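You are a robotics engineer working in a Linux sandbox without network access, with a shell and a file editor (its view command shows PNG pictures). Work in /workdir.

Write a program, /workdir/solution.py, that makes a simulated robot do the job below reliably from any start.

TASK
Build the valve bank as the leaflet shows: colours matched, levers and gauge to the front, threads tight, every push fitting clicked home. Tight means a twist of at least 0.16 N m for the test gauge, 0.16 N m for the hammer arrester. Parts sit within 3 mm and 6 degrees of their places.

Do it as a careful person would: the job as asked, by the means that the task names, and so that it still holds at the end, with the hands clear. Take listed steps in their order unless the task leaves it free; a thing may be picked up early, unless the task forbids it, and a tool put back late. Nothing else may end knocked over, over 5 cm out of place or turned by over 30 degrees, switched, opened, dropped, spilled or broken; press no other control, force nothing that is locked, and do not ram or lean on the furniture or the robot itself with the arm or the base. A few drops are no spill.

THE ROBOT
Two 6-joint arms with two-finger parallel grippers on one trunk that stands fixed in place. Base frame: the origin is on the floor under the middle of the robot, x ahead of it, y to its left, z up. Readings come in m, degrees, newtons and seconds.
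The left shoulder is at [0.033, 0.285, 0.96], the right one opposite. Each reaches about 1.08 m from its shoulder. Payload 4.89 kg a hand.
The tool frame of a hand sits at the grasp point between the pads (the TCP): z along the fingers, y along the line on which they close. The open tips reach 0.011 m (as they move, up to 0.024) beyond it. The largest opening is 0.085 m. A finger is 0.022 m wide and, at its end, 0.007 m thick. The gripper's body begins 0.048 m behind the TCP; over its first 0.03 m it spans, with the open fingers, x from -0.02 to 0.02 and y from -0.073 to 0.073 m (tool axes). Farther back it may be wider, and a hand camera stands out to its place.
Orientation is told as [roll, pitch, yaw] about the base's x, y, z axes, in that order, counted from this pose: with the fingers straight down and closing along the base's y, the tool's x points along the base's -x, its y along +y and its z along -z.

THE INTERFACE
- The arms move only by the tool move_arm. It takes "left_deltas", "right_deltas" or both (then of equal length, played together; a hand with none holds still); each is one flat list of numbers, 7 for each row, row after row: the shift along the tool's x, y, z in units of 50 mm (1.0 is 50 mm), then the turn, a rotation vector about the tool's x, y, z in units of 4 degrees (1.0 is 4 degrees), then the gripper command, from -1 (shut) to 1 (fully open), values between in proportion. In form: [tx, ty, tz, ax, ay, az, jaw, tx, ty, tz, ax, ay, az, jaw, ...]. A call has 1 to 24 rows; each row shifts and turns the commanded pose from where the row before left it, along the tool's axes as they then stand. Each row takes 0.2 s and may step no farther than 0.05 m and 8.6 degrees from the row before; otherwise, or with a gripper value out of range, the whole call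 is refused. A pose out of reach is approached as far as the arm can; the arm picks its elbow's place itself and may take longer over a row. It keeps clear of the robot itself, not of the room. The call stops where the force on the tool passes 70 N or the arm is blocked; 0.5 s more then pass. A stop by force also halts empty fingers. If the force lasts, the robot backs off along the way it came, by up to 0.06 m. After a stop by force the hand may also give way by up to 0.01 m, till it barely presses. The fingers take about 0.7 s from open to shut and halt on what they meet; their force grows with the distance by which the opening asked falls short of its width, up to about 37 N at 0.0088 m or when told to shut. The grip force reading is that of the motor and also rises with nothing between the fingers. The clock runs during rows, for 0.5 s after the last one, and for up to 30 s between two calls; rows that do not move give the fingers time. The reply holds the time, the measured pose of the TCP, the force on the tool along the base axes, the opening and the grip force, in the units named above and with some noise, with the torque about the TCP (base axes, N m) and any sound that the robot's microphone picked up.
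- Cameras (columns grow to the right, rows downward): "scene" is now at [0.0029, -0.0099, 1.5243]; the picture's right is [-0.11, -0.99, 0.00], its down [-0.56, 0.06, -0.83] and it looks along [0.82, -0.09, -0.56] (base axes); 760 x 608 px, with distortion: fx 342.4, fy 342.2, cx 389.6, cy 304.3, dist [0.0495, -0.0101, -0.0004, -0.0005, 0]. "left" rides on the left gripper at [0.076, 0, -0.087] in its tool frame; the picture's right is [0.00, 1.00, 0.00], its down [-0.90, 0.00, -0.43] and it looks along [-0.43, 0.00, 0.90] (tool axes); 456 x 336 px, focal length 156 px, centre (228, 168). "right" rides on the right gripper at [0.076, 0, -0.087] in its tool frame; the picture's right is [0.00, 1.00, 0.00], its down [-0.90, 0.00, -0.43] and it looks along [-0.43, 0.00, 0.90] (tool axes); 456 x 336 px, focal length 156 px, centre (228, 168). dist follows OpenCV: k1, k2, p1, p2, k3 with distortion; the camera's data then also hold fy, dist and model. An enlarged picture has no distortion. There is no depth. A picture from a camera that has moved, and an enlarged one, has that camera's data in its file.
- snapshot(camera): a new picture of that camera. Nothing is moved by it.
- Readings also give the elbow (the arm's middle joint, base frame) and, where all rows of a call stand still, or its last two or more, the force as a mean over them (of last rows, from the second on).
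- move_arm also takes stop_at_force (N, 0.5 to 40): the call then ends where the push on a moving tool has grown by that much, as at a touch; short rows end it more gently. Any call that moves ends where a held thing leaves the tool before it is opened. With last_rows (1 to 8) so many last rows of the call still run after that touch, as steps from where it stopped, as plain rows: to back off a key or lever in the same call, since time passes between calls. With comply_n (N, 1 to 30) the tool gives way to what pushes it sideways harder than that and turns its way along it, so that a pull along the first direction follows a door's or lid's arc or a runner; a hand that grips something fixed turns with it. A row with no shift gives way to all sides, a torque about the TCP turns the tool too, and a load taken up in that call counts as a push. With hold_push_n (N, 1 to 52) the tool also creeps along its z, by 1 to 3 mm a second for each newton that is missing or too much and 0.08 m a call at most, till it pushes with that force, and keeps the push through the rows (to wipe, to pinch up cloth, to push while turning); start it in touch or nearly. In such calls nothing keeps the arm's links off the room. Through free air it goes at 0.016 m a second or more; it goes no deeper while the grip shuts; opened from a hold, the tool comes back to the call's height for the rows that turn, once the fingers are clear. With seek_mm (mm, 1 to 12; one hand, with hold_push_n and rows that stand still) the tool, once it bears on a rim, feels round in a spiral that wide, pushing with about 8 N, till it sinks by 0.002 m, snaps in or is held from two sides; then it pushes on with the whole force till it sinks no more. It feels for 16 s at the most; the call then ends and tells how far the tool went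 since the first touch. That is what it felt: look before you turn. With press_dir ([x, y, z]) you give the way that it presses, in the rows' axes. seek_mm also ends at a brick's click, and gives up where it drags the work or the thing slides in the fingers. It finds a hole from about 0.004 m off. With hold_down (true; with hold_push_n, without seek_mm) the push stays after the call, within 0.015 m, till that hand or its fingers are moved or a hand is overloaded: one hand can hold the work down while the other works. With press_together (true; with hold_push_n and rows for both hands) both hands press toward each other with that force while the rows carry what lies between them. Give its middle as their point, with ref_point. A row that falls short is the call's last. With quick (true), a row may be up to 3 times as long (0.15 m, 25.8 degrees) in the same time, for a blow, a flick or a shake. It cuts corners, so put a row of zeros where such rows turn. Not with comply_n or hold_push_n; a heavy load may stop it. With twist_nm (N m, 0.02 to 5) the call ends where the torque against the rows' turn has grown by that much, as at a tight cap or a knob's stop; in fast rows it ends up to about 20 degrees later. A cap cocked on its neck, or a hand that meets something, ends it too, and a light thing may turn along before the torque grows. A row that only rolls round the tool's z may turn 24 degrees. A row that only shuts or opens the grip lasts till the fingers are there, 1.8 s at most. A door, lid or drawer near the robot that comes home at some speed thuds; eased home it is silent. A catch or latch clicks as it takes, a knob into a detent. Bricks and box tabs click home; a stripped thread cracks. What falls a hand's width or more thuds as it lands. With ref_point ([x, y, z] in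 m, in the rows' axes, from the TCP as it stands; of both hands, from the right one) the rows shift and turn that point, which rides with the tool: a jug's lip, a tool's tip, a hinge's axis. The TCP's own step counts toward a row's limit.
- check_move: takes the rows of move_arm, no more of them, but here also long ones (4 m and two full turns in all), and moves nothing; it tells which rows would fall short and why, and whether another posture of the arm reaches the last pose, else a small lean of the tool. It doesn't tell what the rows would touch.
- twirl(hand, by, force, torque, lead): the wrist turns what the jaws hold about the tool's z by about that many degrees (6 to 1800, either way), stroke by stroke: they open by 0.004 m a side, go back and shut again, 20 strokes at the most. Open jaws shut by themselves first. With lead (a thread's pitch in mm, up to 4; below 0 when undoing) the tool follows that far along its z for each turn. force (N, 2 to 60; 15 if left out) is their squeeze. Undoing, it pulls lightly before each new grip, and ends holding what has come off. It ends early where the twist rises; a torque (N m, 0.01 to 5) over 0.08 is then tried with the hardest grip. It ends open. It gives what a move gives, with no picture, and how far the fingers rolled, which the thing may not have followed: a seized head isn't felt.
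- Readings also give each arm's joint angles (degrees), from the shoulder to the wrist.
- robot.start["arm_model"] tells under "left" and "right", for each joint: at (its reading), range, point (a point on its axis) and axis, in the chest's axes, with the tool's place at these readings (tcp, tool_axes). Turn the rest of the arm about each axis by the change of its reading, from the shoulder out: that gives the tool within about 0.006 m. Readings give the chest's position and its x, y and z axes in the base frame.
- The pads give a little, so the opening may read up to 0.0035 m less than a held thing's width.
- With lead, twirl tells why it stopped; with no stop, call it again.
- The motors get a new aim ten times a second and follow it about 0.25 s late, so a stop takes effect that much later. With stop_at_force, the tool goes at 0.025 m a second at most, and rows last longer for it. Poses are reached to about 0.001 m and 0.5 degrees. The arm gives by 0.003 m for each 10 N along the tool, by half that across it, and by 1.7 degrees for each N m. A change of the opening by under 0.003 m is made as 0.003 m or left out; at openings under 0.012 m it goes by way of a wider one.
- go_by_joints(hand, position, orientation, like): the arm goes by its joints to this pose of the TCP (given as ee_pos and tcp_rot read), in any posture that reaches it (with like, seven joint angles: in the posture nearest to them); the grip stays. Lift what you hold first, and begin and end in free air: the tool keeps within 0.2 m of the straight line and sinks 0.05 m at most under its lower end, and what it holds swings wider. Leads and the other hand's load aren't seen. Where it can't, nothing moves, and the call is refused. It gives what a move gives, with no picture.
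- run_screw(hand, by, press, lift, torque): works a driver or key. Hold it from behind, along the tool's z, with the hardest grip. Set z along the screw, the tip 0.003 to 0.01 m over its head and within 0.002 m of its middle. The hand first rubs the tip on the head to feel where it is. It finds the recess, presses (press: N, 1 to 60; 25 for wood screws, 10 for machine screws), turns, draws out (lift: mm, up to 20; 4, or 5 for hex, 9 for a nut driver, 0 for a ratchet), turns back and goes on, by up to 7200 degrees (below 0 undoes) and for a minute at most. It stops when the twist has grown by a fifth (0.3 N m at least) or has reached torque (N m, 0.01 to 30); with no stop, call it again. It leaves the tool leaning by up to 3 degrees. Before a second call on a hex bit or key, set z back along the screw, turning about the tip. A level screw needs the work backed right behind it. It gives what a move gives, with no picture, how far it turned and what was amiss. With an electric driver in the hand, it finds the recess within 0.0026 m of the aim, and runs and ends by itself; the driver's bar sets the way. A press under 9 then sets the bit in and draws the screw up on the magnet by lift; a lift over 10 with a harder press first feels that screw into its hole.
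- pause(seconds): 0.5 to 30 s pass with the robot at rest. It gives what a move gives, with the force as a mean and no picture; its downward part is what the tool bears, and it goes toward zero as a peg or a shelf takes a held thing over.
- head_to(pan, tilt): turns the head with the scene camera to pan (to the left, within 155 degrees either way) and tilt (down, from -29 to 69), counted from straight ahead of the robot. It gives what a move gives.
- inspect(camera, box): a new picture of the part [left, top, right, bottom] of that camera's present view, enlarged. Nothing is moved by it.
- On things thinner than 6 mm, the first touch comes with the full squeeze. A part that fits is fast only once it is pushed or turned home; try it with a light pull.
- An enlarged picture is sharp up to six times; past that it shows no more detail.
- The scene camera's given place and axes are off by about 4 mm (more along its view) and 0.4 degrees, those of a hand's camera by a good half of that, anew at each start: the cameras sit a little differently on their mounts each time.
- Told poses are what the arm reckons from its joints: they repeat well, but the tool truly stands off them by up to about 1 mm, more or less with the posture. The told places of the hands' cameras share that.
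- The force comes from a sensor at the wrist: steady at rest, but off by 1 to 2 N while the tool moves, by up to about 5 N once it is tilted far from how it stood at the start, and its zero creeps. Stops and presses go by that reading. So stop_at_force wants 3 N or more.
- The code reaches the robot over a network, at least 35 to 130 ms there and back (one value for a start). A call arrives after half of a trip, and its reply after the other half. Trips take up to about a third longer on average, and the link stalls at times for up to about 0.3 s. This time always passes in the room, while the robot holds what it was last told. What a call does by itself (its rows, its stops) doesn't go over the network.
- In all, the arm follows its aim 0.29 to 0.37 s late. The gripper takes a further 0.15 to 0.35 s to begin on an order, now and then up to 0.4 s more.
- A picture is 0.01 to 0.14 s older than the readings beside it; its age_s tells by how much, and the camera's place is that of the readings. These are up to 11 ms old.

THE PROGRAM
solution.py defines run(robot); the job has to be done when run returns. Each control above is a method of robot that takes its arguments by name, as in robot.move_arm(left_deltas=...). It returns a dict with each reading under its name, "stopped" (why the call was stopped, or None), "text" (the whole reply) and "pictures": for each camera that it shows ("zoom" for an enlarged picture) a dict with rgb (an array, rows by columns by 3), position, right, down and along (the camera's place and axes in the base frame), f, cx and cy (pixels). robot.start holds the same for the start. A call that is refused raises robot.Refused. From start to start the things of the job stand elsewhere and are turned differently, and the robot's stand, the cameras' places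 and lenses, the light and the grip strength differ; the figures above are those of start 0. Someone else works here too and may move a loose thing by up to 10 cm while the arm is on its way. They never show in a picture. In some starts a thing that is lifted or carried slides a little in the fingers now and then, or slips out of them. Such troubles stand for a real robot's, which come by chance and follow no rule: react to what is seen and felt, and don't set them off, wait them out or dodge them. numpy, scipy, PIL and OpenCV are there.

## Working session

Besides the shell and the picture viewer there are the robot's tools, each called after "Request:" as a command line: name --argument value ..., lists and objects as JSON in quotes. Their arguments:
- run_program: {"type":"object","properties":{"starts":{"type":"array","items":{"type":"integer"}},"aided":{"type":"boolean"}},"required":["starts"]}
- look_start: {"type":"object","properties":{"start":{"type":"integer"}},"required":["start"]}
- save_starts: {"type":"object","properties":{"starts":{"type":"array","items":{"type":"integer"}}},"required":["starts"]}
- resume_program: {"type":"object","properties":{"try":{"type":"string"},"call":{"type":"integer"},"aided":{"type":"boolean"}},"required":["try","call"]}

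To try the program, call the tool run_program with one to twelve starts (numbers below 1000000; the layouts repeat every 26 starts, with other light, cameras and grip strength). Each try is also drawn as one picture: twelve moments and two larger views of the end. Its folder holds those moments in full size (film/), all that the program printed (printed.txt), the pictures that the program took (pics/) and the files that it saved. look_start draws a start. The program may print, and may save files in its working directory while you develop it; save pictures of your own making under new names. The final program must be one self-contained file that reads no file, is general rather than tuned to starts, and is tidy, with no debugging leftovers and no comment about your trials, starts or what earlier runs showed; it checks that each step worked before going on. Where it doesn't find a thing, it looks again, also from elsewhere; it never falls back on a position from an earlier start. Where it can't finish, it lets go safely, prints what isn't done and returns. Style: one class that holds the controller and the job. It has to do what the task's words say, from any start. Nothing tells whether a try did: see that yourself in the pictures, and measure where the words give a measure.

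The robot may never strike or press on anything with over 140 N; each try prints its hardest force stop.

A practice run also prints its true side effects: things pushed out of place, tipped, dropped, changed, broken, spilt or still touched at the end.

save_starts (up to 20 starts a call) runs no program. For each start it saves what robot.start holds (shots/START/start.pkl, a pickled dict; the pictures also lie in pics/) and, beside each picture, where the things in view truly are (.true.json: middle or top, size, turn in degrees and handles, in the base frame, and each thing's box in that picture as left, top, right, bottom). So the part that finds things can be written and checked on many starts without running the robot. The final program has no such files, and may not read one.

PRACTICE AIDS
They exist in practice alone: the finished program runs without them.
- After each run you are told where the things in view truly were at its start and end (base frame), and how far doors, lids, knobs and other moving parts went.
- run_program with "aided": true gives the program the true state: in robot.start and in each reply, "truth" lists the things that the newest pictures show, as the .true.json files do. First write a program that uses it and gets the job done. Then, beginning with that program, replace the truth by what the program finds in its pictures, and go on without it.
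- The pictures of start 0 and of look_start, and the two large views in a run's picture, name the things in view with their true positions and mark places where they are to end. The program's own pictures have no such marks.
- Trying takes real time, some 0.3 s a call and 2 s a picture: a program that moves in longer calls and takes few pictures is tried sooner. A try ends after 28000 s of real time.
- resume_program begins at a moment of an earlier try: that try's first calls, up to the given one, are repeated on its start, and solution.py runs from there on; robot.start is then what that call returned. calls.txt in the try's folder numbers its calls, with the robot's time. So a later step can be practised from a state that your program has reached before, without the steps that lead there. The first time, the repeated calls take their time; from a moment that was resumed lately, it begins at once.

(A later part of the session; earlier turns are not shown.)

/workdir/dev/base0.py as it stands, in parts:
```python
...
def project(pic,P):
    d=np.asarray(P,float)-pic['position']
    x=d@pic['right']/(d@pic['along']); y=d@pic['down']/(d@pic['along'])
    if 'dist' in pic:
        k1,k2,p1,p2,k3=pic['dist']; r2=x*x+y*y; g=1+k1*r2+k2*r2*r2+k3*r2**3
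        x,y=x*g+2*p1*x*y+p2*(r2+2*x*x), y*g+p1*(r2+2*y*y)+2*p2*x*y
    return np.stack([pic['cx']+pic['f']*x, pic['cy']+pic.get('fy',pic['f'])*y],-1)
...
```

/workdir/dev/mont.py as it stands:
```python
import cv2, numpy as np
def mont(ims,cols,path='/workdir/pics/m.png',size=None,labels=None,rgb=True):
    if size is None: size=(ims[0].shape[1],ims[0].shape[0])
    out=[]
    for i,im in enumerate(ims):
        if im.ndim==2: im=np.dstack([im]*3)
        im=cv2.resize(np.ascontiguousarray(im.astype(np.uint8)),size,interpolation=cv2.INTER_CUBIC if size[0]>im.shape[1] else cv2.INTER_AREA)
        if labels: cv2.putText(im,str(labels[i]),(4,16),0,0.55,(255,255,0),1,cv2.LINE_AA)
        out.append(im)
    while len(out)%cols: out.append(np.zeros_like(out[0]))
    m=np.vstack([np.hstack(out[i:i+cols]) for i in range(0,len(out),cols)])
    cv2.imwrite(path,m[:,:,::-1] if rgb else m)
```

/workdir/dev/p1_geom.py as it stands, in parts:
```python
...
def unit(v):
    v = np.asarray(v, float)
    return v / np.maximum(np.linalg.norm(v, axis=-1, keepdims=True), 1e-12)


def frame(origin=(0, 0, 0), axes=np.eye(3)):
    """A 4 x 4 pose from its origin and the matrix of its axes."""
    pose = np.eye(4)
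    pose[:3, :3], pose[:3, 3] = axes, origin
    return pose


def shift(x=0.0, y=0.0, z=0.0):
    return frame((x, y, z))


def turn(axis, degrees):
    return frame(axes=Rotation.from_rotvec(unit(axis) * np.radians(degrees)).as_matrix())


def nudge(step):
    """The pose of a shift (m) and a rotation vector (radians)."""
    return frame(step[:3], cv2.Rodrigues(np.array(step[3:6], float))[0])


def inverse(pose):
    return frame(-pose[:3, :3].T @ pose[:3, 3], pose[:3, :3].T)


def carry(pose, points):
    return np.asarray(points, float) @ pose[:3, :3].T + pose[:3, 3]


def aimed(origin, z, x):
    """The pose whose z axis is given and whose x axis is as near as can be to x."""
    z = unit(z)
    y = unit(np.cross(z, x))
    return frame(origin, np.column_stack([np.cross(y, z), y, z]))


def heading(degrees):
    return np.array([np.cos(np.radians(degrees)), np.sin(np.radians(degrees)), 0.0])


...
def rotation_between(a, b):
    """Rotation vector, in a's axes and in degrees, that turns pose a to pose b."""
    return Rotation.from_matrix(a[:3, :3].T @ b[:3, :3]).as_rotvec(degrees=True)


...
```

View /workdir/pics/m2.png

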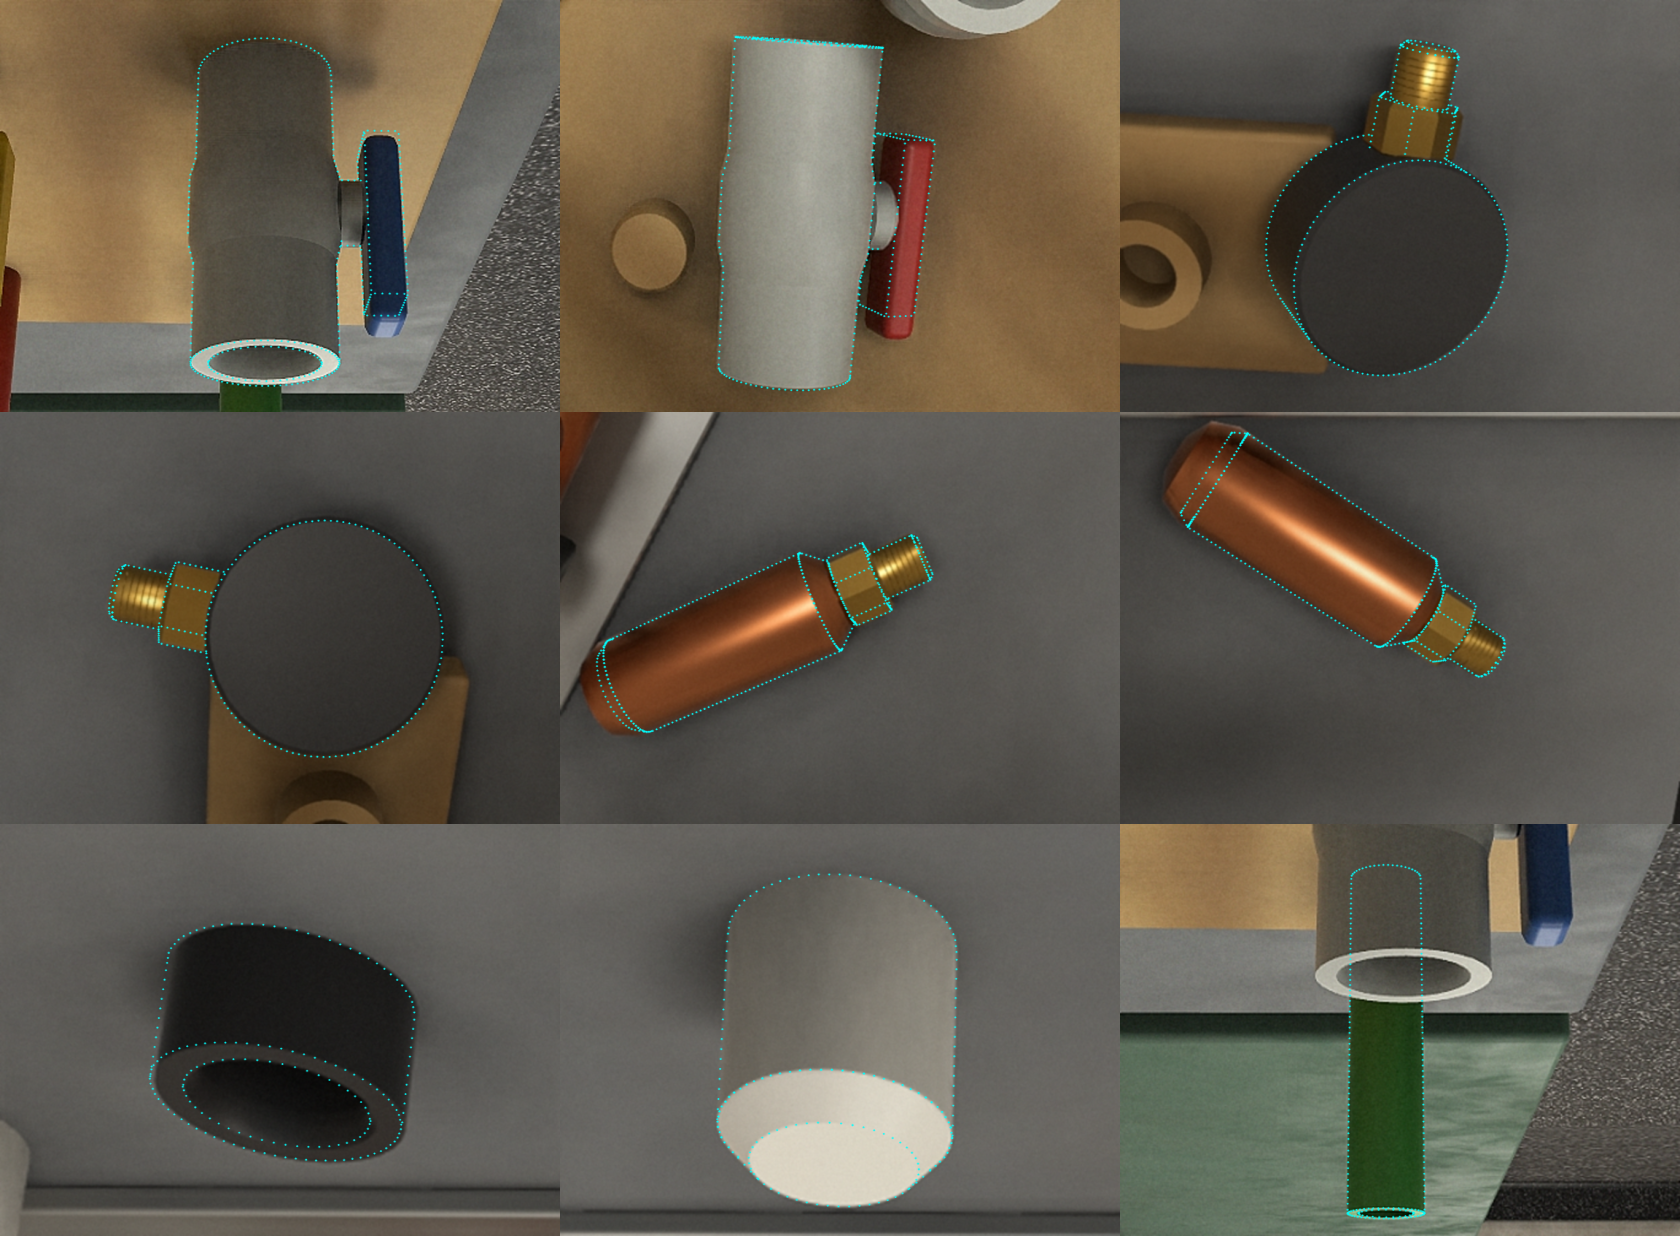

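```bash
cd /workdir/dev; cat > t4.py <<'EOF'
from shapefit import *
from base0 import project
out={}
for s in range(26):
    p=pickle.load(open(f'../shots/{s}/start.pkl','rb'))['pictures']['scene']
    rgb=p['rgb'].astype(np.float32)+8
    g=np.array([[x,y,0.74] for x in np.arange(0.68,1.0,0.02) for y in np.arange(-0.5,0.2,0.02)]); uv=project(p,g).astype(int)
    grey=np.median(rgb[uv[:,1],uv[:,0]],0); n=np.log(rgb/grey); a=n[...,0]-n[...,1]; b=n[...,1]-n[...,2]
    M=[(a>0.5)&(b<0.3),(b<-0.25),(a<-0.2)&(b>0.2),(b>0.9)&(a<0.35),(a>0.35)&(b>0.3)]
    M=[cv2.GaussianBlur(m.astype(np.float32),(0,0),1.2) for m in M]
    H=np.array([[x,y,w] for x in np.arange(0.7,1.0,0.003) for y in np.arange(-0.25,0.2,0.003) for w in np.radians(np.arange(-12,12.1,1))])
    sc=0
    for k,(px,py,pz) in [(i,(-0.039,0.09-0.06*i+e,0.743)) for i in range(4) for e in (-0.02,0.02)]+[(4,(0,y,0.768)) for y in (-0.17,-0.13,0.13,0.17)]:
        Q=np.column_stack([H[:,0]+px*np.cos(H[:,2])-py*np.sin(H[:,2]),H[:,1]+px*np.sin(H[:,2])+py*np.cos(H[:,2]),np.full(len(H),pz)])
        uv=project(p,Q).astype(int); sc=sc+M[k][uv[:,1],uv[:,0]]
    x,y,w=H[sc.argmax()]; T=shift(x,y,0.74)@turn(Z,np.degrees(w)); out[s]=T
    gp=carry(T,[0,0.162,0]); ap=carry(T,[0,-0.162,0])
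    print(s,grey.round(0),'%.3f %.3f %5.1f sc %.1f'%(x,y,np.degrees(w),sc.max()),'gauge L %.3f  arr R %.3f  yellow L %.3f red R %.3f'%(np.hypot(gp[0]-.06,gp[1]-.42),np.hypot(ap[0]-.06,ap[1]+.42),np.linalg.norm(carry(T,[0,-.09,0])[:2]-[.06,.42]),np.linalg.norm(carry(T,[0,.09,0])[:2]-[.06,-.42])))
pickle.dump(out,open('../data/coarse.pkl','wb'))
EOF
python3 t4.py
```

```text
0 [111. 105.  96.] 0.808 -0.013   2.0 sc 8.4 gauge L 0.790  arr R 0.793  yellow L 0.915 red R 0.895
1 [112. 105.  98.] 0.826 -0.013   0.0 sc 8.2 gauge L 0.813  arr R 0.804  yellow L 0.928 red R 0.913
2 [104.  99.  94.] 0.820 0.095   1.0 sc 8.1 gauge L 0.775  arr R 0.841  yellow L 0.867 red R 0.970
3 [97. 92. 92.] 0.817 -0.118   1.0 sc 8.8 gauge L 0.843  arr R 0.773  yellow L 0.985 red R 0.851
4 [124. 113. 106.] 0.823 -0.115   0.0 sc 8.6 gauge L 0.849  arr R 0.776  yellow L 0.986 red R 0.859
5 [111. 103.  99.] 0.805 0.050   1.0 sc 6.2 gauge L 0.771  arr R 0.809  yellow L 0.877 red R 0.931
6 [119. 109.  97.] 0.835 -0.061   0.0 sc 8.1 gauge L 0.838  arr R 0.800  yellow L 0.963 red R 0.896
7 [116. 101.  86.] 0.817 -0.070   1.0 sc 8.4 gauge L 0.822  arr R 0.783  yellow L 0.955 red R 0.874
8 [109. 100.  91.] 0.811 0.089   0.0 sc 6.1 gauge L 0.770  arr R 0.827  yellow L 0.861 red R 0.961
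9 [110.  98.  88.] 0.820 -0.010   2.0 sc 7.2 gauge L 0.801  arr R 0.805  yellow L 0.923 red R 0.907
10 [102.  92.  80.] 0.811 -0.109   1.0 sc 6.9 gauge L 0.833  arr R 0.768  yellow L 0.974 red R 0.850
11 [112. 100.  90.] 0.826 -0.010   1.0 sc 7.5 gauge L 0.809  arr R 0.808  yellow L 0.927 red R 0.913
12 [106.  99.  96.] 0.817 -0.010   2.0 sc 8.5 gauge L 0.798  arr R 0.802  yellow L 0.921 red R 0.905
13 [120. 109. 100.] 0.814 0.038   0.0 sc 8.1 gauge L 0.785  arr R 0.810  yellow L 0.890 red R 0.932
14 [159. 143. 128.] 0.817 -0.112   1.0 sc 7.8 gauge L 0.840  arr R 0.774  yellow L 0.981 red R 0.854
15 [107.  96.  89.] 0.823 0.035   2.0 sc 7.7 gauge L 0.790  arr R 0.823  yellow L 0.901 red R 0.935
16 [88. 83. 76.] 0.835 -0.004   1.0 sc 8.2 gauge L 0.815  arr R 0.818  yellow L 0.931 red R 0.924
17 [126. 114. 108.] 0.814 -0.064   2.0 sc 7.5 gauge L 0.815  arr R 0.784  yellow L 0.950 red R 0.873
18 [110. 102. 100.] 0.829 -0.001   1.0 sc 8.3 gauge L 0.809  arr R 0.813  yellow L 0.925 red R 0.921
19 [122. 110.  99.] 0.823 -0.013   2.0 sc 7.6 gauge L 0.804  arr R 0.807  yellow L 0.928 red R 0.908
20 [106.  94.  84.] 0.811 -0.007   0.0 sc 8.3 gauge L 0.796  arr R 0.792  yellow L 0.912 red R 0.904
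21 [125. 116. 113.] 0.838 -0.016   0.0 sc 7.9 gauge L 0.825  arr R 0.815  yellow L 0.939 red R 0.922
22 [112.  98.  88.] 0.817 0.089   2.0 sc 8.1 gauge L 0.770  arr R 0.838  yellow L 0.869 red R 0.963
23 [124. 115. 103.] 0.832 -0.067  -1.0 sc 7.0 gauge L 0.840  arr R 0.793  yellow L 0.963 red R 0.891
24 [122. 115. 106.] 0.805 -0.007  -1.0 sc 6.1 gauge L 0.793  arr R 0.783  yellow L 0.906 red R 0.900
25 [146. 144. 146.] 0.880 -0.013   1.0 sc 6.9 gauge L 0.861  arr R 0.859  yellow L 0.974 red R 0.958
```

```bash
cd /workdir; cat > dev/p2_arm.py <<'EOF'


# ---------------------------------------------------------------- the arms

HANDS = ("left", "right")
SIDE = {"left": 1, "right": -1}
DOWN = np.diag([-1.0, 1.0, -1.0])
UPPER_ARM, FOREARM, SIDESTEP, WRIST_LINK, HAND_LENGTH = 0.425, 0.392, 0.134, 0.100, 0.242
FULL_OPENING = 0.085


def other(hand):
    return "right" if hand == "left" else "left"


def shoulder(hand):
    return np.array([0.06, 0.42 * SIDE[hand], 0.96])


def posture(hand, pose):
    """The elbow-up posture for a tool pose; its slack is how far (degrees) it is from any limit."""
    side, z = SIDE[hand], pose[:3, 2]
    knuckle = pose[:3, 3] - HAND_LENGTH * z
    dx, dy, _ = knuckle - shoulder(hand)
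    pan = np.degrees(np.arctan2(dy, dx) + side * np.arcsin(min(1, SIDESTEP / np.hypot(dx, dy))))
    ahead, across = heading(pan), heading(pan + 90)
    link = unit(np.cross(z, across))
    wrist = knuckle - WRIST_LINK * link + side * SIDESTEP * across
    out, up = (wrist - shoulder(hand)) @ ahead, wrist[2] - shoulder(hand)[2]
    bend = np.arccos(np.clip((out ** 2 + up ** 2 - UPPER_ARM ** 2 - FOREARM ** 2) / (2 * UPPER_ARM * FOREARM), -1, 1))
    lean = np.arctan2(out, up) - np.arctan2(FOREARM * np.sin(bend), UPPER_ARM + FOREARM * np.cos(bend))
    elbow = shoulder(hand) + UPPER_ARM * (np.sin(lean) * ahead + np.cos(lean) * Z)
    roll = np.degrees(np.arctan2(side * np.cross(link, pose[:3, 0]) @ z, -link @ pose[:3, 0]))
    fold = np.degrees(lean + bend + np.arctan2(link[2], link @ ahead))
    slack = min(np.degrees(bend) - 14, 150 - np.degrees(bend), 172 - abs(roll), fold + 20, 205 - fold,
                70 - abs(np.degrees(np.arcsin(z @ across))))
    return Record(slack=slack, roll=roll, link=link, elbow=elbow, wrist=wrist, knuckle=knuckle,
                  hub=knuckle - WRIST_LINK * link)


def rolled(hand, origin, z, roll):
    """The tool pose with this place and direction at which the last joint reads roll."""
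    pose = aimed(origin, z, np.cross(z, [0.3, 0.9, 0.1]))
    return aimed(origin, z, -posture(hand, pose).link) @ turn(Z, -SIDE[hand] * roll)


def route(hand, start, goal, pace=0.04, swing=7.5):
    """Tool poses in a straight line to a goal, rolling the way that the last joint allows."""
    rolls = posture(hand, start).roll, posture(hand, goal).roll
    count = max(1, np.linalg.norm(goal[:3, 3] - start[:3, 3]) / pace)
    while True:
        shares = np.linspace(0, 1, int(np.ceil(count)) + 1)
        poses = [rolled(hand, start[:3, 3] * (1 - s) + goal[:3, 3] * s, start[:3, 2] * (1 - s) + goal[:3, 2] * s,
                        rolls[0] * (1 - s) + rolls[1] * s) for s in shares]
        widest = max(np.linalg.norm(rotation_between(a, b)) for a, b in zip(poses, poses[1:]))
        if widest <= swing:
            return poses[1:]
        count = max(count + 1, count * widest / swing)


def line(start, goal, pace=0.04, swing=7.5):
    """Tool poses in a straight line to a goal that is turned only a little."""
    spin = rotation_between(start, goal)
    count = int(np.ceil(max(1, np.linalg.norm(goal[:3, 3] - start[:3, 3]) / pace, np.linalg.norm(spin) / swing)))
    return [frame(start[:3, 3] * (1 - s) + goal[:3, 3] * s, start[:3, :3]) @ nudge([0, 0, 0, *np.radians(spin) * s])
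            for s in np.linspace(0, 1, count + 1)[1:]]
EOF
cat > dev/xp.py <<'EOF'


import pickle, time
np.set_printoptions(precision=4,suppress=True,linewidth=160)
def lookpose(eye,target,down):
    a=unit(np.array(target)-eye); T=aimed(eye,a,np.cross(down,a))
    return T@inverse(MOUNT)
MOUNT=aimed((0.0755,0,-0.0878),(-0.430,0,0.903),Y)
class C:
    def __init__(s,robot):
        s.robot=robot; s.r=robot.start; s.jaw={h:(1.0 if s.r[h+'_finger_force']<5 else -1.0) for h in HANDS}; s.out={}
    def pose(s,h):
        return frame(s.r[h+'_ee_pos'],Rotation.from_euler('xyz',s.r[h+'_tcp_rot'],degrees=True).as_matrix()@DOWN)
    def play(s,h,poses,start=None,**o):
        poses=[s.pose(h) if start is None else start]+list(poses)
        rows=[[*(inverse(a)@b)[:3,3]/0.05,*rotation_between(a,b)/4,s.jaw[h]] for a,b in zip(poses,poses[1:])]
        for i in range(0,len(rows),24):
            s.r=s.robot.move_arm(**{h+'_deltas':[float(x) for r in rows[i:i+24] for x in r]},**o)
            if s.r['stopped']: break
        return s.r
    def go(s,h,T,**o): return s.play(h,route(h,s.pose(h),T),**o)
    def lin(s,h,T,pace=0.02,**o): return s.play(h,line(s.pose(h),T,pace),**o)
    def rel(s,h,d,pace=0.02,**o): return s.lin(h,shift(*d)@s.pose(h),pace,**o)
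    def still(s,h,n=2,**o): return s.play(h,[s.pose(h)]*n,**o)
    def fine(s,h,T):
        s.lin(h,T); s.still(h); s.lin(h,T); s.still(h)
    def grip(s,h,w):
        s.jaw[h]=float(np.clip(w/0.0425-1,-1,1)); s.still(h,1)
    def say(s,h,tag=''):
        r=s.r; extra=[l for l in r['text'].split('\n') if not any(l.startswith(k) for k in ('left','right','clock','chest','head'))]
        print(f"{tag:14s} t={r['clock']} {h[0]} p={r[h+'_ee_pos']} rot={r[h+'_tcp_rot']} F={r[h+'_force']} M={r[h+'_moment']} w={r[h+'_gripper_width']} g={r[h+'_finger_force']}",r['stopped'] or '',*extra)
    def shot(s,name,cam,P,half):
        if cam=='scene':
            p=s.robot.start['pictures'].get('scene') or s.robot.snapshot(camera='scene')['pictures']['scene']
            T=frame(p['position'],np.column_stack([p['right'],p['down'],p['along']])); f,cx,cy,k=p['f'],p['cx'],p['cy'],0.8
        else: T=s.pose(cam)@MOUNT; f,cx,cy,k=156.3,228,168,336/456
        q=carry(inverse(T),P); u,v=cx+f*q[0]/q[2],cy+f*q[1]/q[2]; w=f*half/q[2]
        z=s.robot.inspect(camera=cam,box=[int(u-w),int(v-w*k),int(u+w),int(v+w*k)])['pictures']['zoom']
        z['cam']=cam; z['pose']={h:s.pose(h) for h in HANDS}; z['width']={h:s.r[h+'_gripper_width'] for h in HANDS}; s.out[name]=z
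        pickle.dump(s.out,open('geo.pkl','wb'))
def vert(x,y,z,yaw=0,tilt=0): return shift(x,y,z)@turn(Z,yaw)@turn(Y,-tilt)@frame(axes=DOWN)
EOF
cat > dev/e1.py <<'EOF'
def run(robot):
    c=C(robot); L='left'
    c.go('right',vert(0.45,-0.4,1.3))
    T=vert(0.6855,0.324,0.90,-2)
    c.go(L,T); c.say(L,'arrive'); print(posture(L,c.pose(L)).roll,c.r['left_joint angles'])
    for i in range(4): c.still(L); c.say(L,'still')
    P=c.pose(L)
    for i in range(3):
        c.play(L,[P@shift(0.0003)],start=P); c.say(L,'+0.3mm x')
    c.grip(L,0.045)
    T=vert(0.6855,0.324,0.810,-2)
    c.lin(L,T); c.say(L,'down'); c.fine(L,T); c.say(L,'fine')
    c.shot('pre',L,(0.6855,0.324,0.79),0.05)
    c.grip(L,0); c.say(L,'grip'); c.still(L,3); c.say(L,'grip')
    for i in range(4): c.rel(L,(0,0,0.004),0.004); c.say(L,'lift')
    c.rel(L,(0,0,0.10)); c.say(L,'lift')
    c.shot('held',L,c.pose(L)[:3,3]-[0,0,0.02],0.05)
    # valve bottom is 56 mm under the tcp; stub top 0.812
    c.go(L,vert(0.8198,0.0202,0.90)); T=vert(0.8198,0.0202,0.872); c.fine(L,T); c.say(L,'over')
    c.shot('over',L,(0.82,0.02,0.82),0.04); c.shot('overS','scene',(0.82,0.02,0.83),0.1)
    for i in range(14):
        c.rel(L,(0,0,-0.003),0.003); c.still(L,2); c.say(L,'push')
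        if c.r['left_force'][2]>48: break
    c.shot('in',L,(0.82,0.02,0.81),0.04); c.shot('inS','scene',(0.82,0.02,0.83),0.1)
    c.grip(L,0.045); c.say(L,'open'); c.rel(L,(0,0,0.06)); c.shot('free',L,(0.82,0.02,0.82),0.05)
    print([t for t in c.r['truth'] if 'blue h' in t['name']])
EOF
cat dev/p1_geom.py dev/p2_arm.py dev/xp.py dev/e1.py > solution.py
```

```text
(no output)
```

Request:
run_program --starts '[0]' --aided true

```text
start 0: the program ran to its end; ended at 73 s after 64 calls; force stops 0; side effects: none; picture: runs/008_start0/film.png
truly, at the start (base frame, m): collet cover middle [0.951, -0.226, 0.747], turned 158.0 degrees; collet cover middle [0.825, -0.53, 0.747], turned -129.0 degrees; collet cover middle [0.72, -0.158, 0.747], turned -2.0 degrees; collet cover middle [0.962, -0.3, 0.747], turned 127.0 degrees; red handled valve middle [0.799, 0.338, 0.766], turned 131.0 degrees; red line tube middle [0.758, 0.422, 0.791], turned -92.0 degrees; end stop middle [0.755, -0.288, 0.753], turned -24.0 degrees; blue handled valve middle [0.68, 0.324, 0.782], turned -92.0 degrees; blue line tube middle [0.898, 0.418, 0.791], turned -92.0 degrees; end stop middle [0.657, -0.342, 0.753], turned -104.0 degrees; green handled valve middle [0.89, 0.318, 0.782], turned -92.0 degrees; green line tube middle [0.688, 0.424, 0.791], turned -92.0 degrees; end stop middle [0.703, -0.077, 0.753], turned 7.0 degrees; yellow handled valve middle [0.75, 0.322, 0.782], turned -92.0 degrees; yellow line tube middle [0.828, 0.42, 0.791], turned -92.0 degrees; end stop middle [0.751, -0.219, 0.753], turned -35.0 degrees
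truly, at the end (base frame, m): collet cover middle [0.951, -0.226, 0.747], turned 158.0 degrees; collet cover middle [0.825, -0.53, 0.747], turned -129.0 degrees; collet cover middle [0.72, -0.158, 0.747], turned -2.0 degrees; collet cover middle [0.962, -0.3, 0.747], turned 127.0 degrees; red handled valve middle [0.799, 0.338, 0.766], turned 131.0 degrees; red line tube middle [0.758, 0.422, 0.791], turned -92.0 degrees; end stop middle [0.755, -0.288, 0.753], turned -24.0 degrees; blue handled valve middle [0.815, 0.02, 0.822], turned -89.0 degrees; blue line tube middle [0.898, 0.418, 0.791], turned -92.0 degrees; end stop middle [0.657, -0.342, 0.753], turned -104.0 degrees; green handled valve middle [0.89, 0.318, 0.782], turned -92.0 degrees; green line tube middle [0.688, 0.424, 0.791], turned -92.0 degrees; end stop middle [0.703, -0.077, 0.753], turned 7.0 degrees; yellow handled valve middle [0.75, 0.322, 0.782], turned -92.0 degrees; yellow line tube middle [0.828, 0.42, 0.791], turned -92.0 degrees; end stop middle [0.751, -0.219, 0.753], turned -35.0 degrees
.0266 g=36.7 
lift           t=27.4 l p=[0.6857, 0.324, 0.8254] rot=[0.0, 0.3, -2.3] F=[0.1, -0.4, -0.4] M=[0.04, 0.0, -0.01] w=0.0266 g=36.7 
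lift           t=29.1 l p=[0.6852, 0.3241, 0.9254] rot=[0.0, 0.4, -2.3] F=[-0.3, -0.2, -0.2] M=[0.02, -0.05, -0.01] w=0.0266 g=36.3 
over           t=36.2 l p=[0.8197, 0.0201, 0.8722] rot=[-0.4, 0.2, 0.1] F=[0.4, -0.1, -0.3] M=[0.01, 0.06, 0.01] w=0.0266 g=36.9 
push           t=38.8 l p=[0.8194, 0.0202, 0.8694] rot=[-0.4, 0.2, 0.1] F=[0.4, -0.4, 0.3] M=[0.05, 0.05, 0.02] w=0.0266 g=36.8 
push           t=41.1 l p=[0.8196, 0.0202, 0.8665] rot=[-0.4, 0.2, 0.1] F=[-0.2, -0.3, -0.2] M=[0.03, -0.03, 0.03] w=0.0266 g=37.3 
push           t=43.4 l p=[0.8198, 0.0202, 0.8634] rot=[-0.3, 0.2, 0.1] F=[0.6, 1.2, 0.3] M=[0.01, 0.01, 0.01] w=0.0266 g=36.6 
push           t=45.7 l p=[0.8196, 0.0203, 0.8621] rot=[-0.3, 0.2, 0.1] F=[-0.6, 0.9, 4.5] M=[0.03, -0.06, 0.0] w=0.0266 g=36.7 
push           t=48.0 l p=[0.8197, 0.0204, 0.861] rot=[-0.3, 0.2, 0.1] F=[-0.2, 1.1, 6.6] M=[0.02, 0.11, 0.01] w=0.0266 g=37.2 
push           t=50.4 l p=[0.8199, 0.0203, 0.8563] rot=[-0.3, 0.2, 0.1] F=[-0.4, 0.4, 5.1] M=[0.09, 0.03, 0.02] w=0.0266 g=36.4 
push           t=52.7 l p=[0.8199, 0.0202, 0.8556] rot=[-0.3, 0.2, 0.1] F=[-1.4, 0.5, 9.5] M=[0.15, 0.04, 0.02] w=0.0266 g=36.5 
push           t=55.0 l p=[0.82, 0.0203, 0.8547] rot=[-0.3, 0.2, 0.1] F=[-1.8, 0.8, 12.9] M=[0.17, 0.11, 0.01] w=0.0266 g=36.6 
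push           t=57.3 l p=[0.8202, 0.0204, 0.8542] rot=[-0.3, 0.1, 0.1] F=[-2.0, 1.0, 16.7] M=[0.2, 0.18, 0.0] w=0.0266 g=37.0 
push           t=59.6 l p=[0.8206, 0.0203, 0.8498] rot=[-0.3, 0.1, 0.1] F=[-1.2, 1.0, 14.3] M=[0.16, 0.07, 0.02] w=0.0266 g=36.8 
push           t=62.0 l p=[0.8205, 0.0203, 0.8498] rot=[-0.3, -0.1, 0.1] F=[-0.5, 0.5, 18.3] M=[0.24, 0.04, 0.02] w=0.0266 g=37.3 
push           t=64.3 l p=[0.8205, 0.0202, 0.8498] rot=[-0.3, -0.2, 0.1] F=[-2.2, 1.2, 23.3] M=[0.25, 0.0, 0.02] w=0.0266 g=37.1 
push           t=66.6 l p=[0.8205, 0.0202, 0.8498] rot=[-0.2, -0.3, 0.1] F=[-3.4, 1.8, 28.5] M=[0.29, 0.07, 0.01] w=0.0266 g=37.3 
push           t=69.0 l p=[0.8205, 0.0202, 0.8498] rot=[-0.3, -0.3, 0.1] F=[-4.6, 2.3, 33.7] M=[0.32, 0.13, 0.02] w=0.0266 g=36.4 
open           t=71.4 l p=[0.8205, 0.0202, 0.8498] rot=[-0.2, -0.3, 0.1] F=[-0.2, -0.6, 0.2] M=[0.08, -0.04, 0.01] w=0.0451 g=0.1 
[{'name': 'blue handled valve', 'centre': [0.815, 0.02, 0.822], 'size': [0.027, 0.038, 0.056], 'yaw': -89.0, 'tilt': 0, 'foot_top_z': [0.794, 0.85]}]
```

```bash
cd /workdir; head -19 runs/008_start0/printed.txt; cat > dev/show.py <<'EOF'
import sys,pickle,glob; sys.path.insert(0,'/workdir/dev')
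from mont import *
d=pickle.load(open(sorted(glob.glob(f'/workdir/runs/{sys.argv[1]}_*/geo.pkl'))[0],'rb'))
ks=sys.argv[2:] or list(d)
mont([d[k]['rgb'] for k in ks],3 if len(ks)<10 else 4,size=(400,295),labels=ks)
EOF
python3 dev/show.py 008
```

```text
arrive         t=4.7 l p=[0.6856, 0.3243, 0.8993] rot=[-0.2, 0.4, -2.0] F=[0.3, -0.5, 0.1] M=[0.06, 0.02, 0.0] w=0.0851 g=0.1 
-5.589069499100925 [-3.6, 25.6, 0.0, 95.3, 120.5, 89.9, -5.5]
still          t=5.8 l p=[0.6855, 0.3242, 0.8994] rot=[-0.1, 0.2, -1.9] F=[-0.3, 0.1, 0.5] M=[-0.01, -0.05, 0.0] w=0.0851 g=0.0 
still          t=7.0 l p=[0.6855, 0.3242, 0.8994] rot=[-0.1, 0.2, -1.9] F=[0.0, 0.2, 0.3] M=[-0.04, -0.01, 0.01] w=0.0851 g=0.1 
still          t=8.2 l p=[0.6856, 0.3242, 0.8994] rot=[-0.1, 0.2, -1.9] F=[0.3, 0.1, 0.3] M=[-0.02, 0.04, 0.01] w=0.0851 g=0.0 
still          t=9.3 l p=[0.6855, 0.3242, 0.8994] rot=[-0.1, 0.2, -1.9] F=[0.5, -0.1, 0.3] M=[0.01, 0.06, 0.01] w=0.0851 g=0.1 
+0.3mm x       t=10.3 l p=[0.6856, 0.3242, 0.8994] rot=[-0.1, 0.2, -1.9] F=[-0.1, 0.1, 0.5] M=[-0.03, -0.02, 0.0] w=0.0851 g=0.0 
+0.3mm x       t=11.2 l p=[0.6844, 0.3242, 0.8994] rot=[-0.1, 0.2, -1.9] F=[0.3, -0.1, 0.2] M=[0.02, 0.05, 0.0] w=0.0851 g=0.0 
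+0.3mm x       t=12.2 l p=[0.6843, 0.3242, 0.8994] rot=[-0.1, 0.2, -1.9] F=[0.1, 0.1, 0.1] M=[-0.02, 0.01, 0.0] w=0.0851 g=0.1 
down           t=15.5 l p=[0.6856, 0.3242, 0.8102] rot=[-0.2, -0.1, -1.9] F=[0.2, -0.2, -0.1] M=[0.0, 0.03, 0.01] w=0.0451 g=0.0 
fine           t=19.7 l p=[0.6857, 0.3239, 0.8095] rot=[0.0, 0.3, -2.3] F=[0.8, -0.6, 0.1] M=[0.08, 0.12, 0.0] w=0.0451 g=0.1 
grip           t=21.4 l p=[0.6857, 0.324, 0.8095] rot=[0.0, 0.3, -2.3] F=[0.7, -0.8, 0.2] M=[0.12, 0.09, -0.02] w=0.0266 g=37.0 
grip           t=22.8 l p=[0.6857, 0.324, 0.8095] rot=[0.0, 0.3, -2.3] F=[0.6, -0.8, 0.3] M=[0.11, 0.07, 0.0] w=0.0266 g=36.7 
lift           t=23.9 l p=[0.6857, 0.3241, 0.813] rot=[0.0, 0.3, -2.3] F=[0.2, 0.5, -0.6] M=[-0.07, 0.01, 0.0] w=0.0266 g=36.9 
lift           t=25.1 l p=[0.6856, 0.324, 0.8181] rot=[0.0, 0.3, -2.3] F=[0.5, 0.1, 0.2] M=[-0.02, 0.06, 0.0] w=0.0266 g=36.6 
lift           t=26.2 l p=[0.6859, 0.324, 0.8217] rot=[0.0, 0.3, -2.3] F=[0.2, -0.2, -0.5] M=[0.02, 0.04, 0.0] w=0.0266 g=36.7 
lift           t=27.4 l p=[0.6857, 0.324, 0.8254] rot=[0.0, 0.3, -2.3] F=[0.1, -0.4, -0.4] M=[0.04, 0.0, -0.01] w=0.0266 g=36.7 
lift           t=29.1 l p=[0.6852, 0.3241, 0.9254] rot=[0.0, 0.4, -2.3] F=[-0.3, -0.2, -0.2] M=[0.02, -0.05, -0.01] w=0.0266 g=36.3 
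over           t=36.2 l p=[0.8197, 0.0201, 0.8722] rot=[-0.4, 0.2, 0.1] F=[0.4, -0.1, -0.3] M=[0.01, 0.06, 0.01] w=0.0266 g=36.9 
```

View /workdir/pics/m.png

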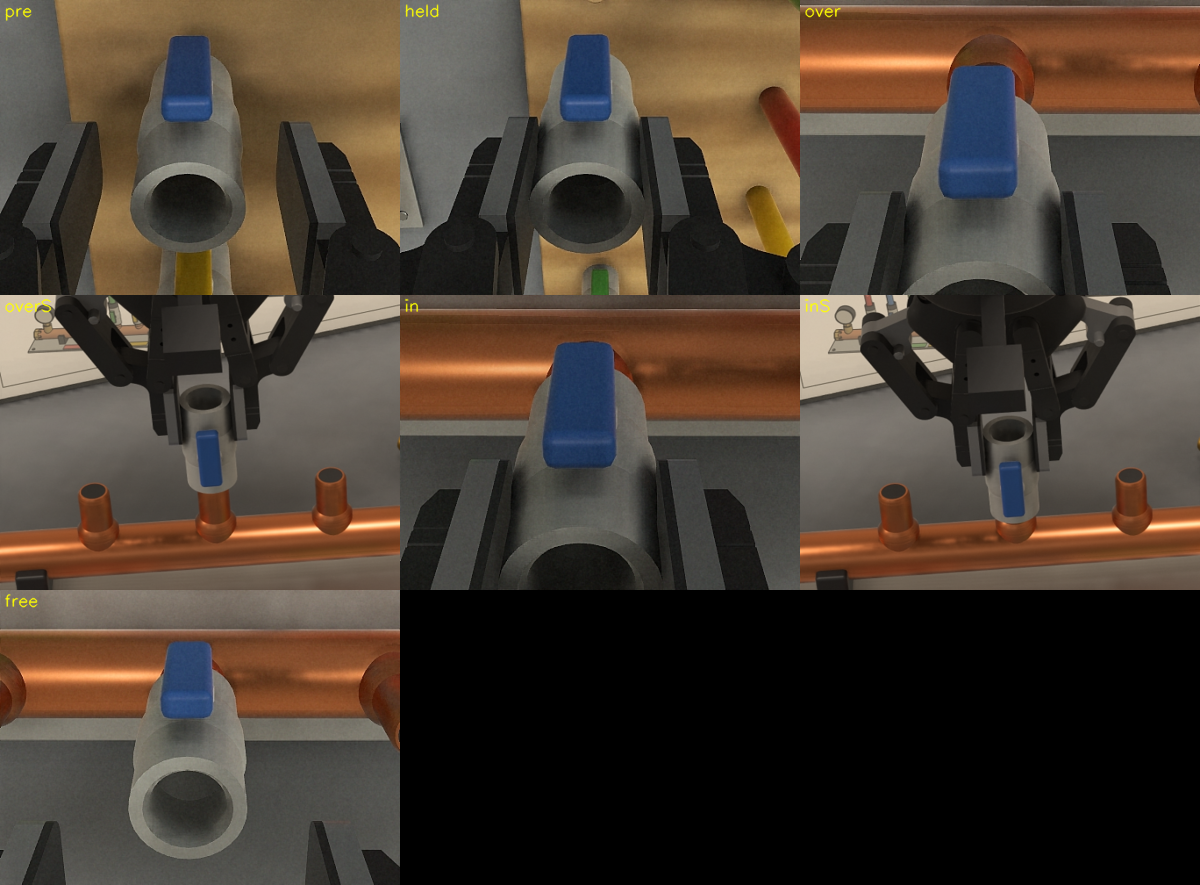

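```bash
cd /workdir; python3 - <<'EOF'
s=open('dev/xp.py').read()
s=s.replace("            if s.r['stopped']: break","""            ex=[l for l in s.r['text'].split('\\n') if not any(l.startswith(k) for k in ('left','right','clock','chest','head'))]
            if ex: print('   >>',ex,[k for k in s.r if not any(k.startswith(q) for q in ('left','right','clock','chest','head','text','truth','pictures','stopped'))])
            if s.r['stopped']: break""").replace(",r['stopped'] or '',*extra)",",r['stopped'] or '')")
open('dev/xp.py','w').write(s)
EOF
cat > dev/e1.py <<'EOF'
def run(robot):
    c=C(robot); L='left'; R='right'
    c.go(L,vert(0.82,0.02,0.96)); c.grip(L,0.035)
    c.go(L,vert(0.898,0.418,0.94)); c.lin(L,vert(0.898,0.418,0.825)); c.say(L,'at tube')
    c.grip(L,0); c.say(L,'grip'); c.rel(L,(0,0,0.02),0.005); c.say(L,'lift'); c.rel(L,(0,0,0.12))
    c.shot('tube',L,c.pose(L)[:3,3]-[0,0,0.03],0.06)
    c.go(L,vert(0.8215,0.0202,0.95)); c.lin(L,vert(0.8215,0.0202,0.926)); c.say(L,'over +1.5x')
    c.rel(L,(0,0,-0.03),0.005,stop_at_force=4); c.say(L,'touch')
    c.still(L,10,hold_push_n=10); c.say(L,'push10')
    c.still(L,10,hold_push_n=20); c.say(L,'push20')
    c.still(L,10,hold_push_n=30); c.say(L,'push30')
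    c.still(L,10,hold_push_n=45); c.say(L,'push45')
    c.still(L,2); c.say(L,'after')
    c.grip(L,0.04); c.say(L,'open'); c.rel(L,(0,0,0.07)); c.go(L,vert(0.55,0.35,1.1))
    c.grip(R,0.045)
    c.go(R,vert(0.72,-0.158,0.9)); c.lin(R,vert(0.72,-0.158,0.768)); c.say(R,'at cover'); c.shot('precover',R,(0.72,-0.158,0.75),0.04)
    c.grip(R,0); c.say(R,'grip'); c.rel(R,(0,0,0.2)); c.shot('cover',R,c.pose(R)[:3,3]-[0,0,0.02],0.04)
    c.go(R,vert(0.8215,0.0202,0.96)); c.lin(R,vert(0.8215,0.0202,0.94)); c.say(R,'over +1.5x'); c.shot('cover2',R,c.pose(R)[:3,3]-[0,0,0.03],0.04)
    c.rel(R,(0,0,-0.07),0.005,stop_at_force=4); c.say(R,'touch')
    c.still(R,10,hold_push_n=10); c.say(R,'push10')
    c.still(R,10,hold_push_n=20); c.say(R,'push20')
    c.still(R,10,hold_push_n=30); c.say(R,'push30')
    c.still(R,10,hold_push_n=45); c.say(R,'push45')
    c.grip(R,0.045); c.say(R,'open'); c.rel(R,(0,0,0.1))
    c.go(R,vert(0.703,-0.077,0.96)); c.lin(R,vert(0.703,-0.077,0.772)); c.grip(R,0); c.say(R,'grip stop'); c.rel(R,(0,0,0.2))
    c.go(R,vert(0.8215,0.0202,0.97)); c.lin(R,vert(0.8215,0.0202,0.944)); c.say(R,'over +1.5x'); c.shot('stop',R,c.pose(R)[:3,3]-[0,0,0.03],0.04)
    c.rel(R,(0,0,-0.03),0.005,stop_at_force=4); c.say(R,'touch')
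    c.still(R,10,hold_push_n=10); c.say(R,'push10')
    c.still(R,10,hold_push_n=20); c.say(R,'push20')
    c.still(R,10,hold_push_n=30); c.say(R,'push30')
    c.still(R,10,hold_push_n=45); c.say(R,'push45')
    c.grip(R,0.045); c.say(R,'open'); c.rel(R,(0,0,0.06)); c.go(R,vert(0.5,-0.4,1.2))
    c.shot('end','scene',(0.82,0.02,0.85),0.1)
EOF
cat dev/p1_geom.py dev/p2_arm.py dev/xp.py dev/e1.py > solution.py
```

```text
(no output)
```

Request:
resume_program --try "008_start0" --call 63 --aided true

```text
start 0: the program ran to its end; ended at 179 s after 53 calls; force stops 0; side effects: none; picture: runs/009_start0/film.png
truly, at the start (base frame, m): collet cover middle [0.951, -0.226, 0.747], turned 158.0 degrees; collet cover middle [0.825, -0.53, 0.747], turned -129.0 degrees; collet cover middle [0.72, -0.158, 0.747], turned -2.0 degrees; collet cover middle [0.962, -0.3, 0.747], turned 127.0 degrees; red handled valve middle [0.799, 0.338, 0.766], turned 131.0 degrees; red line tube middle [0.758, 0.422, 0.791], turned -92.0 degrees; end stop middle [0.755, -0.288, 0.753], turned -24.0 degrees; blue handled valve middle [0.68, 0.324, 0.782], turned -92.0 degrees; blue line tube middle [0.898, 0.418, 0.791], turned -92.0 degrees; end stop middle [0.657, -0.342, 0.753], turned -104.0 degrees; green handled valve middle [0.89, 0.318, 0.782], turned -92.0 degrees; green line tube middle [0.688, 0.424, 0.791], turned -92.0 degrees; end stop middle [0.703, -0.077, 0.753], turned 7.0 degrees; yellow handled valve middle [0.75, 0.322, 0.782], turned -92.0 degrees; yellow line tube middle [0.828, 0.42, 0.791], turned -92.0 degrees; end stop middle [0.751, -0.219, 0.753], turned -35.0 degrees
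truly, at the end (base frame, m): collet cover middle [0.951, -0.226, 0.747], turned 158.0 degrees; collet cover middle [0.825, -0.53, 0.747], turned -129.0 degrees; collet cover middle [0.821, 0.021, 0.857], turned 2.0 degrees; collet cover middle [0.962, -0.3, 0.747], turned 127.0 degrees; red handled valve middle [0.799, 0.338, 0.766], turned 131.0 degrees; red line tube middle [0.758, 0.422, 0.791], turned -92.0 degrees; end stop middle [0.755, -0.288, 0.753], turned -24.0 degrees; blue handled valve middle [0.815, 0.02, 0.822], turned -87.0 degrees; blue line tube middle [0.822, 0.02, 0.87], turned -90.0 degrees; end stop middle [0.657, -0.342, 0.753], turned -104.0 degrees; green handled valve middle [0.89, 0.318, 0.782], turned -92.0 degrees; green line tube middle [0.688, 0.424, 0.791], turned -92.0 degrees; end stop middle [0.823, 0.02, 0.903], turned 9.0 degrees; yellow handled valve middle [0.75, 0.322, 0.782], turned -92.0 degrees; yellow line tube middle [0.828, 0.42, 0.791], turned -92.0 degrees; end stop middle [0.751, -0.219, 0.753], turned -35.0 degrees
tool changed by as much as was asked; the commanded pose now lies on the row's line, as far along as the tool got"] []
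touch          t=130.7 r p=[0.8217, 0.0206, 0.8787] rot=[0.0, 0.0, -0.3] F=[-0.2, -0.2, 1.0] M=[0.03, -0.03, 0.01] w=0.0248 g=36.6 stopped in row 15 (right hand): the force on the tool changed by as much as was asked; the commanded pose now lies on the row's line, as far along as the tool got
push10         t=133.4 r p=[0.8216, 0.0207, 0.8786] rot=[0.0, -0.1, -0.3] F=[-1.8, -0.9, 9.6] M=[0.03, -0.03, 0.0] w=0.0248 g=36.9 
push20         t=136.2 r p=[0.8216, 0.0207, 0.8786] rot=[0.0, -0.2, -0.3] F=[-3.2, -1.8, 19.8] M=[0.0, 0.05, 0.03] w=0.0248 g=36.7 
push30         t=138.9 r p=[0.8217, 0.0206, 0.8775] rot=[0.0, -0.4, -0.2] F=[-5.0, -3.2, 29.1] M=[0.01, 0.08, 0.06] w=0.0248 g=37.1 
push45         t=141.7 r p=[0.8226, 0.0206, 0.8723] rot=[0.0, -0.8, -0.2] F=[-5.6, -4.7, 45.2] M=[-0.07, 0.23, 0.05] w=0.0248 g=37.1 
open           t=144.1 r p=[0.8226, 0.0202, 0.8723] rot=[0.0, -0.8, -0.3] F=[-0.3, -0.8, -0.2] M=[0.11, -0.02, 0.01] w=0.0448 g=0.1 
grip stop      t=152.2 r p=[0.7022, -0.077, 0.772] rot=[0.1, 0.0, 0.1] F=[-0.4, -0.7, 1.1] M=[0.11, -0.04, 0.02] w=0.0248 g=36.7 
over +1.5x     t=157.8 r p=[0.8214, 0.0199, 0.9448] rot=[-0.1, -0.2, -0.3] F=[0.0, -0.3, 0.1] M=[0.05, 0.02, 0.0] w=0.0248 g=37.5 
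   >> ["stopped in row 7 (right hand): the force on the tool changed by as much as was asked; the commanded pose now lies on the row's line, as far along as the tool got"] []
touch          t=160.0 r p=[0.8212, 0.0201, 0.9227] rot=[-0.1, -0.2, -0.3] F=[-0.5, -0.8, 1.5] M=[0.14, 0.04, 0.02] w=0.0248 g=36.7 stopped in row 7 (right hand): the force on the tool changed by as much as was asked; the commanded pose now lies on the row's line, as far along as the tool got
push10         t=162.8 r p=[0.8214, 0.0203, 0.9224] rot=[0.0, -0.3, -0.3] F=[-1.0, -0.7, 9.2] M=[0.07, 0.1, 0.01] w=0.0248 g=36.3 
push20         t=165.5 r p=[0.8215, 0.0205, 0.9218] rot=[0.0, -0.6, -0.3] F=[-1.7, -1.1, 20.0] M=[0.06, 0.1, 0.02] w=0.0248 g=36.7 
   >> ['heard: snap'] ['heard']
push30         t=168.3 r p=[0.8219, 0.0205, 0.9205] rot=[0.2, -1.1, -0.4] F=[-0.6, 0.1, 30.3] M=[0.01, 0.03, -0.05] w=0.0248 g=36.9 
push45         t=171.0 r p=[0.8228, 0.0208, 0.8885] rot=[0.3, -1.1, -0.5] F=[-1.8, -0.1, 31.7] M=[0.01, 0.04, -0.07] w=0.0244 g=36.0 
open           t=173.4 r p=[0.823, 0.0209, 0.8886] rot=[0.3, -1.1, -0.5] F=[-0.3, -0.3, 0.3] M=[0.04, -0.01, 0.02] w=0.0448 g=0.0
```

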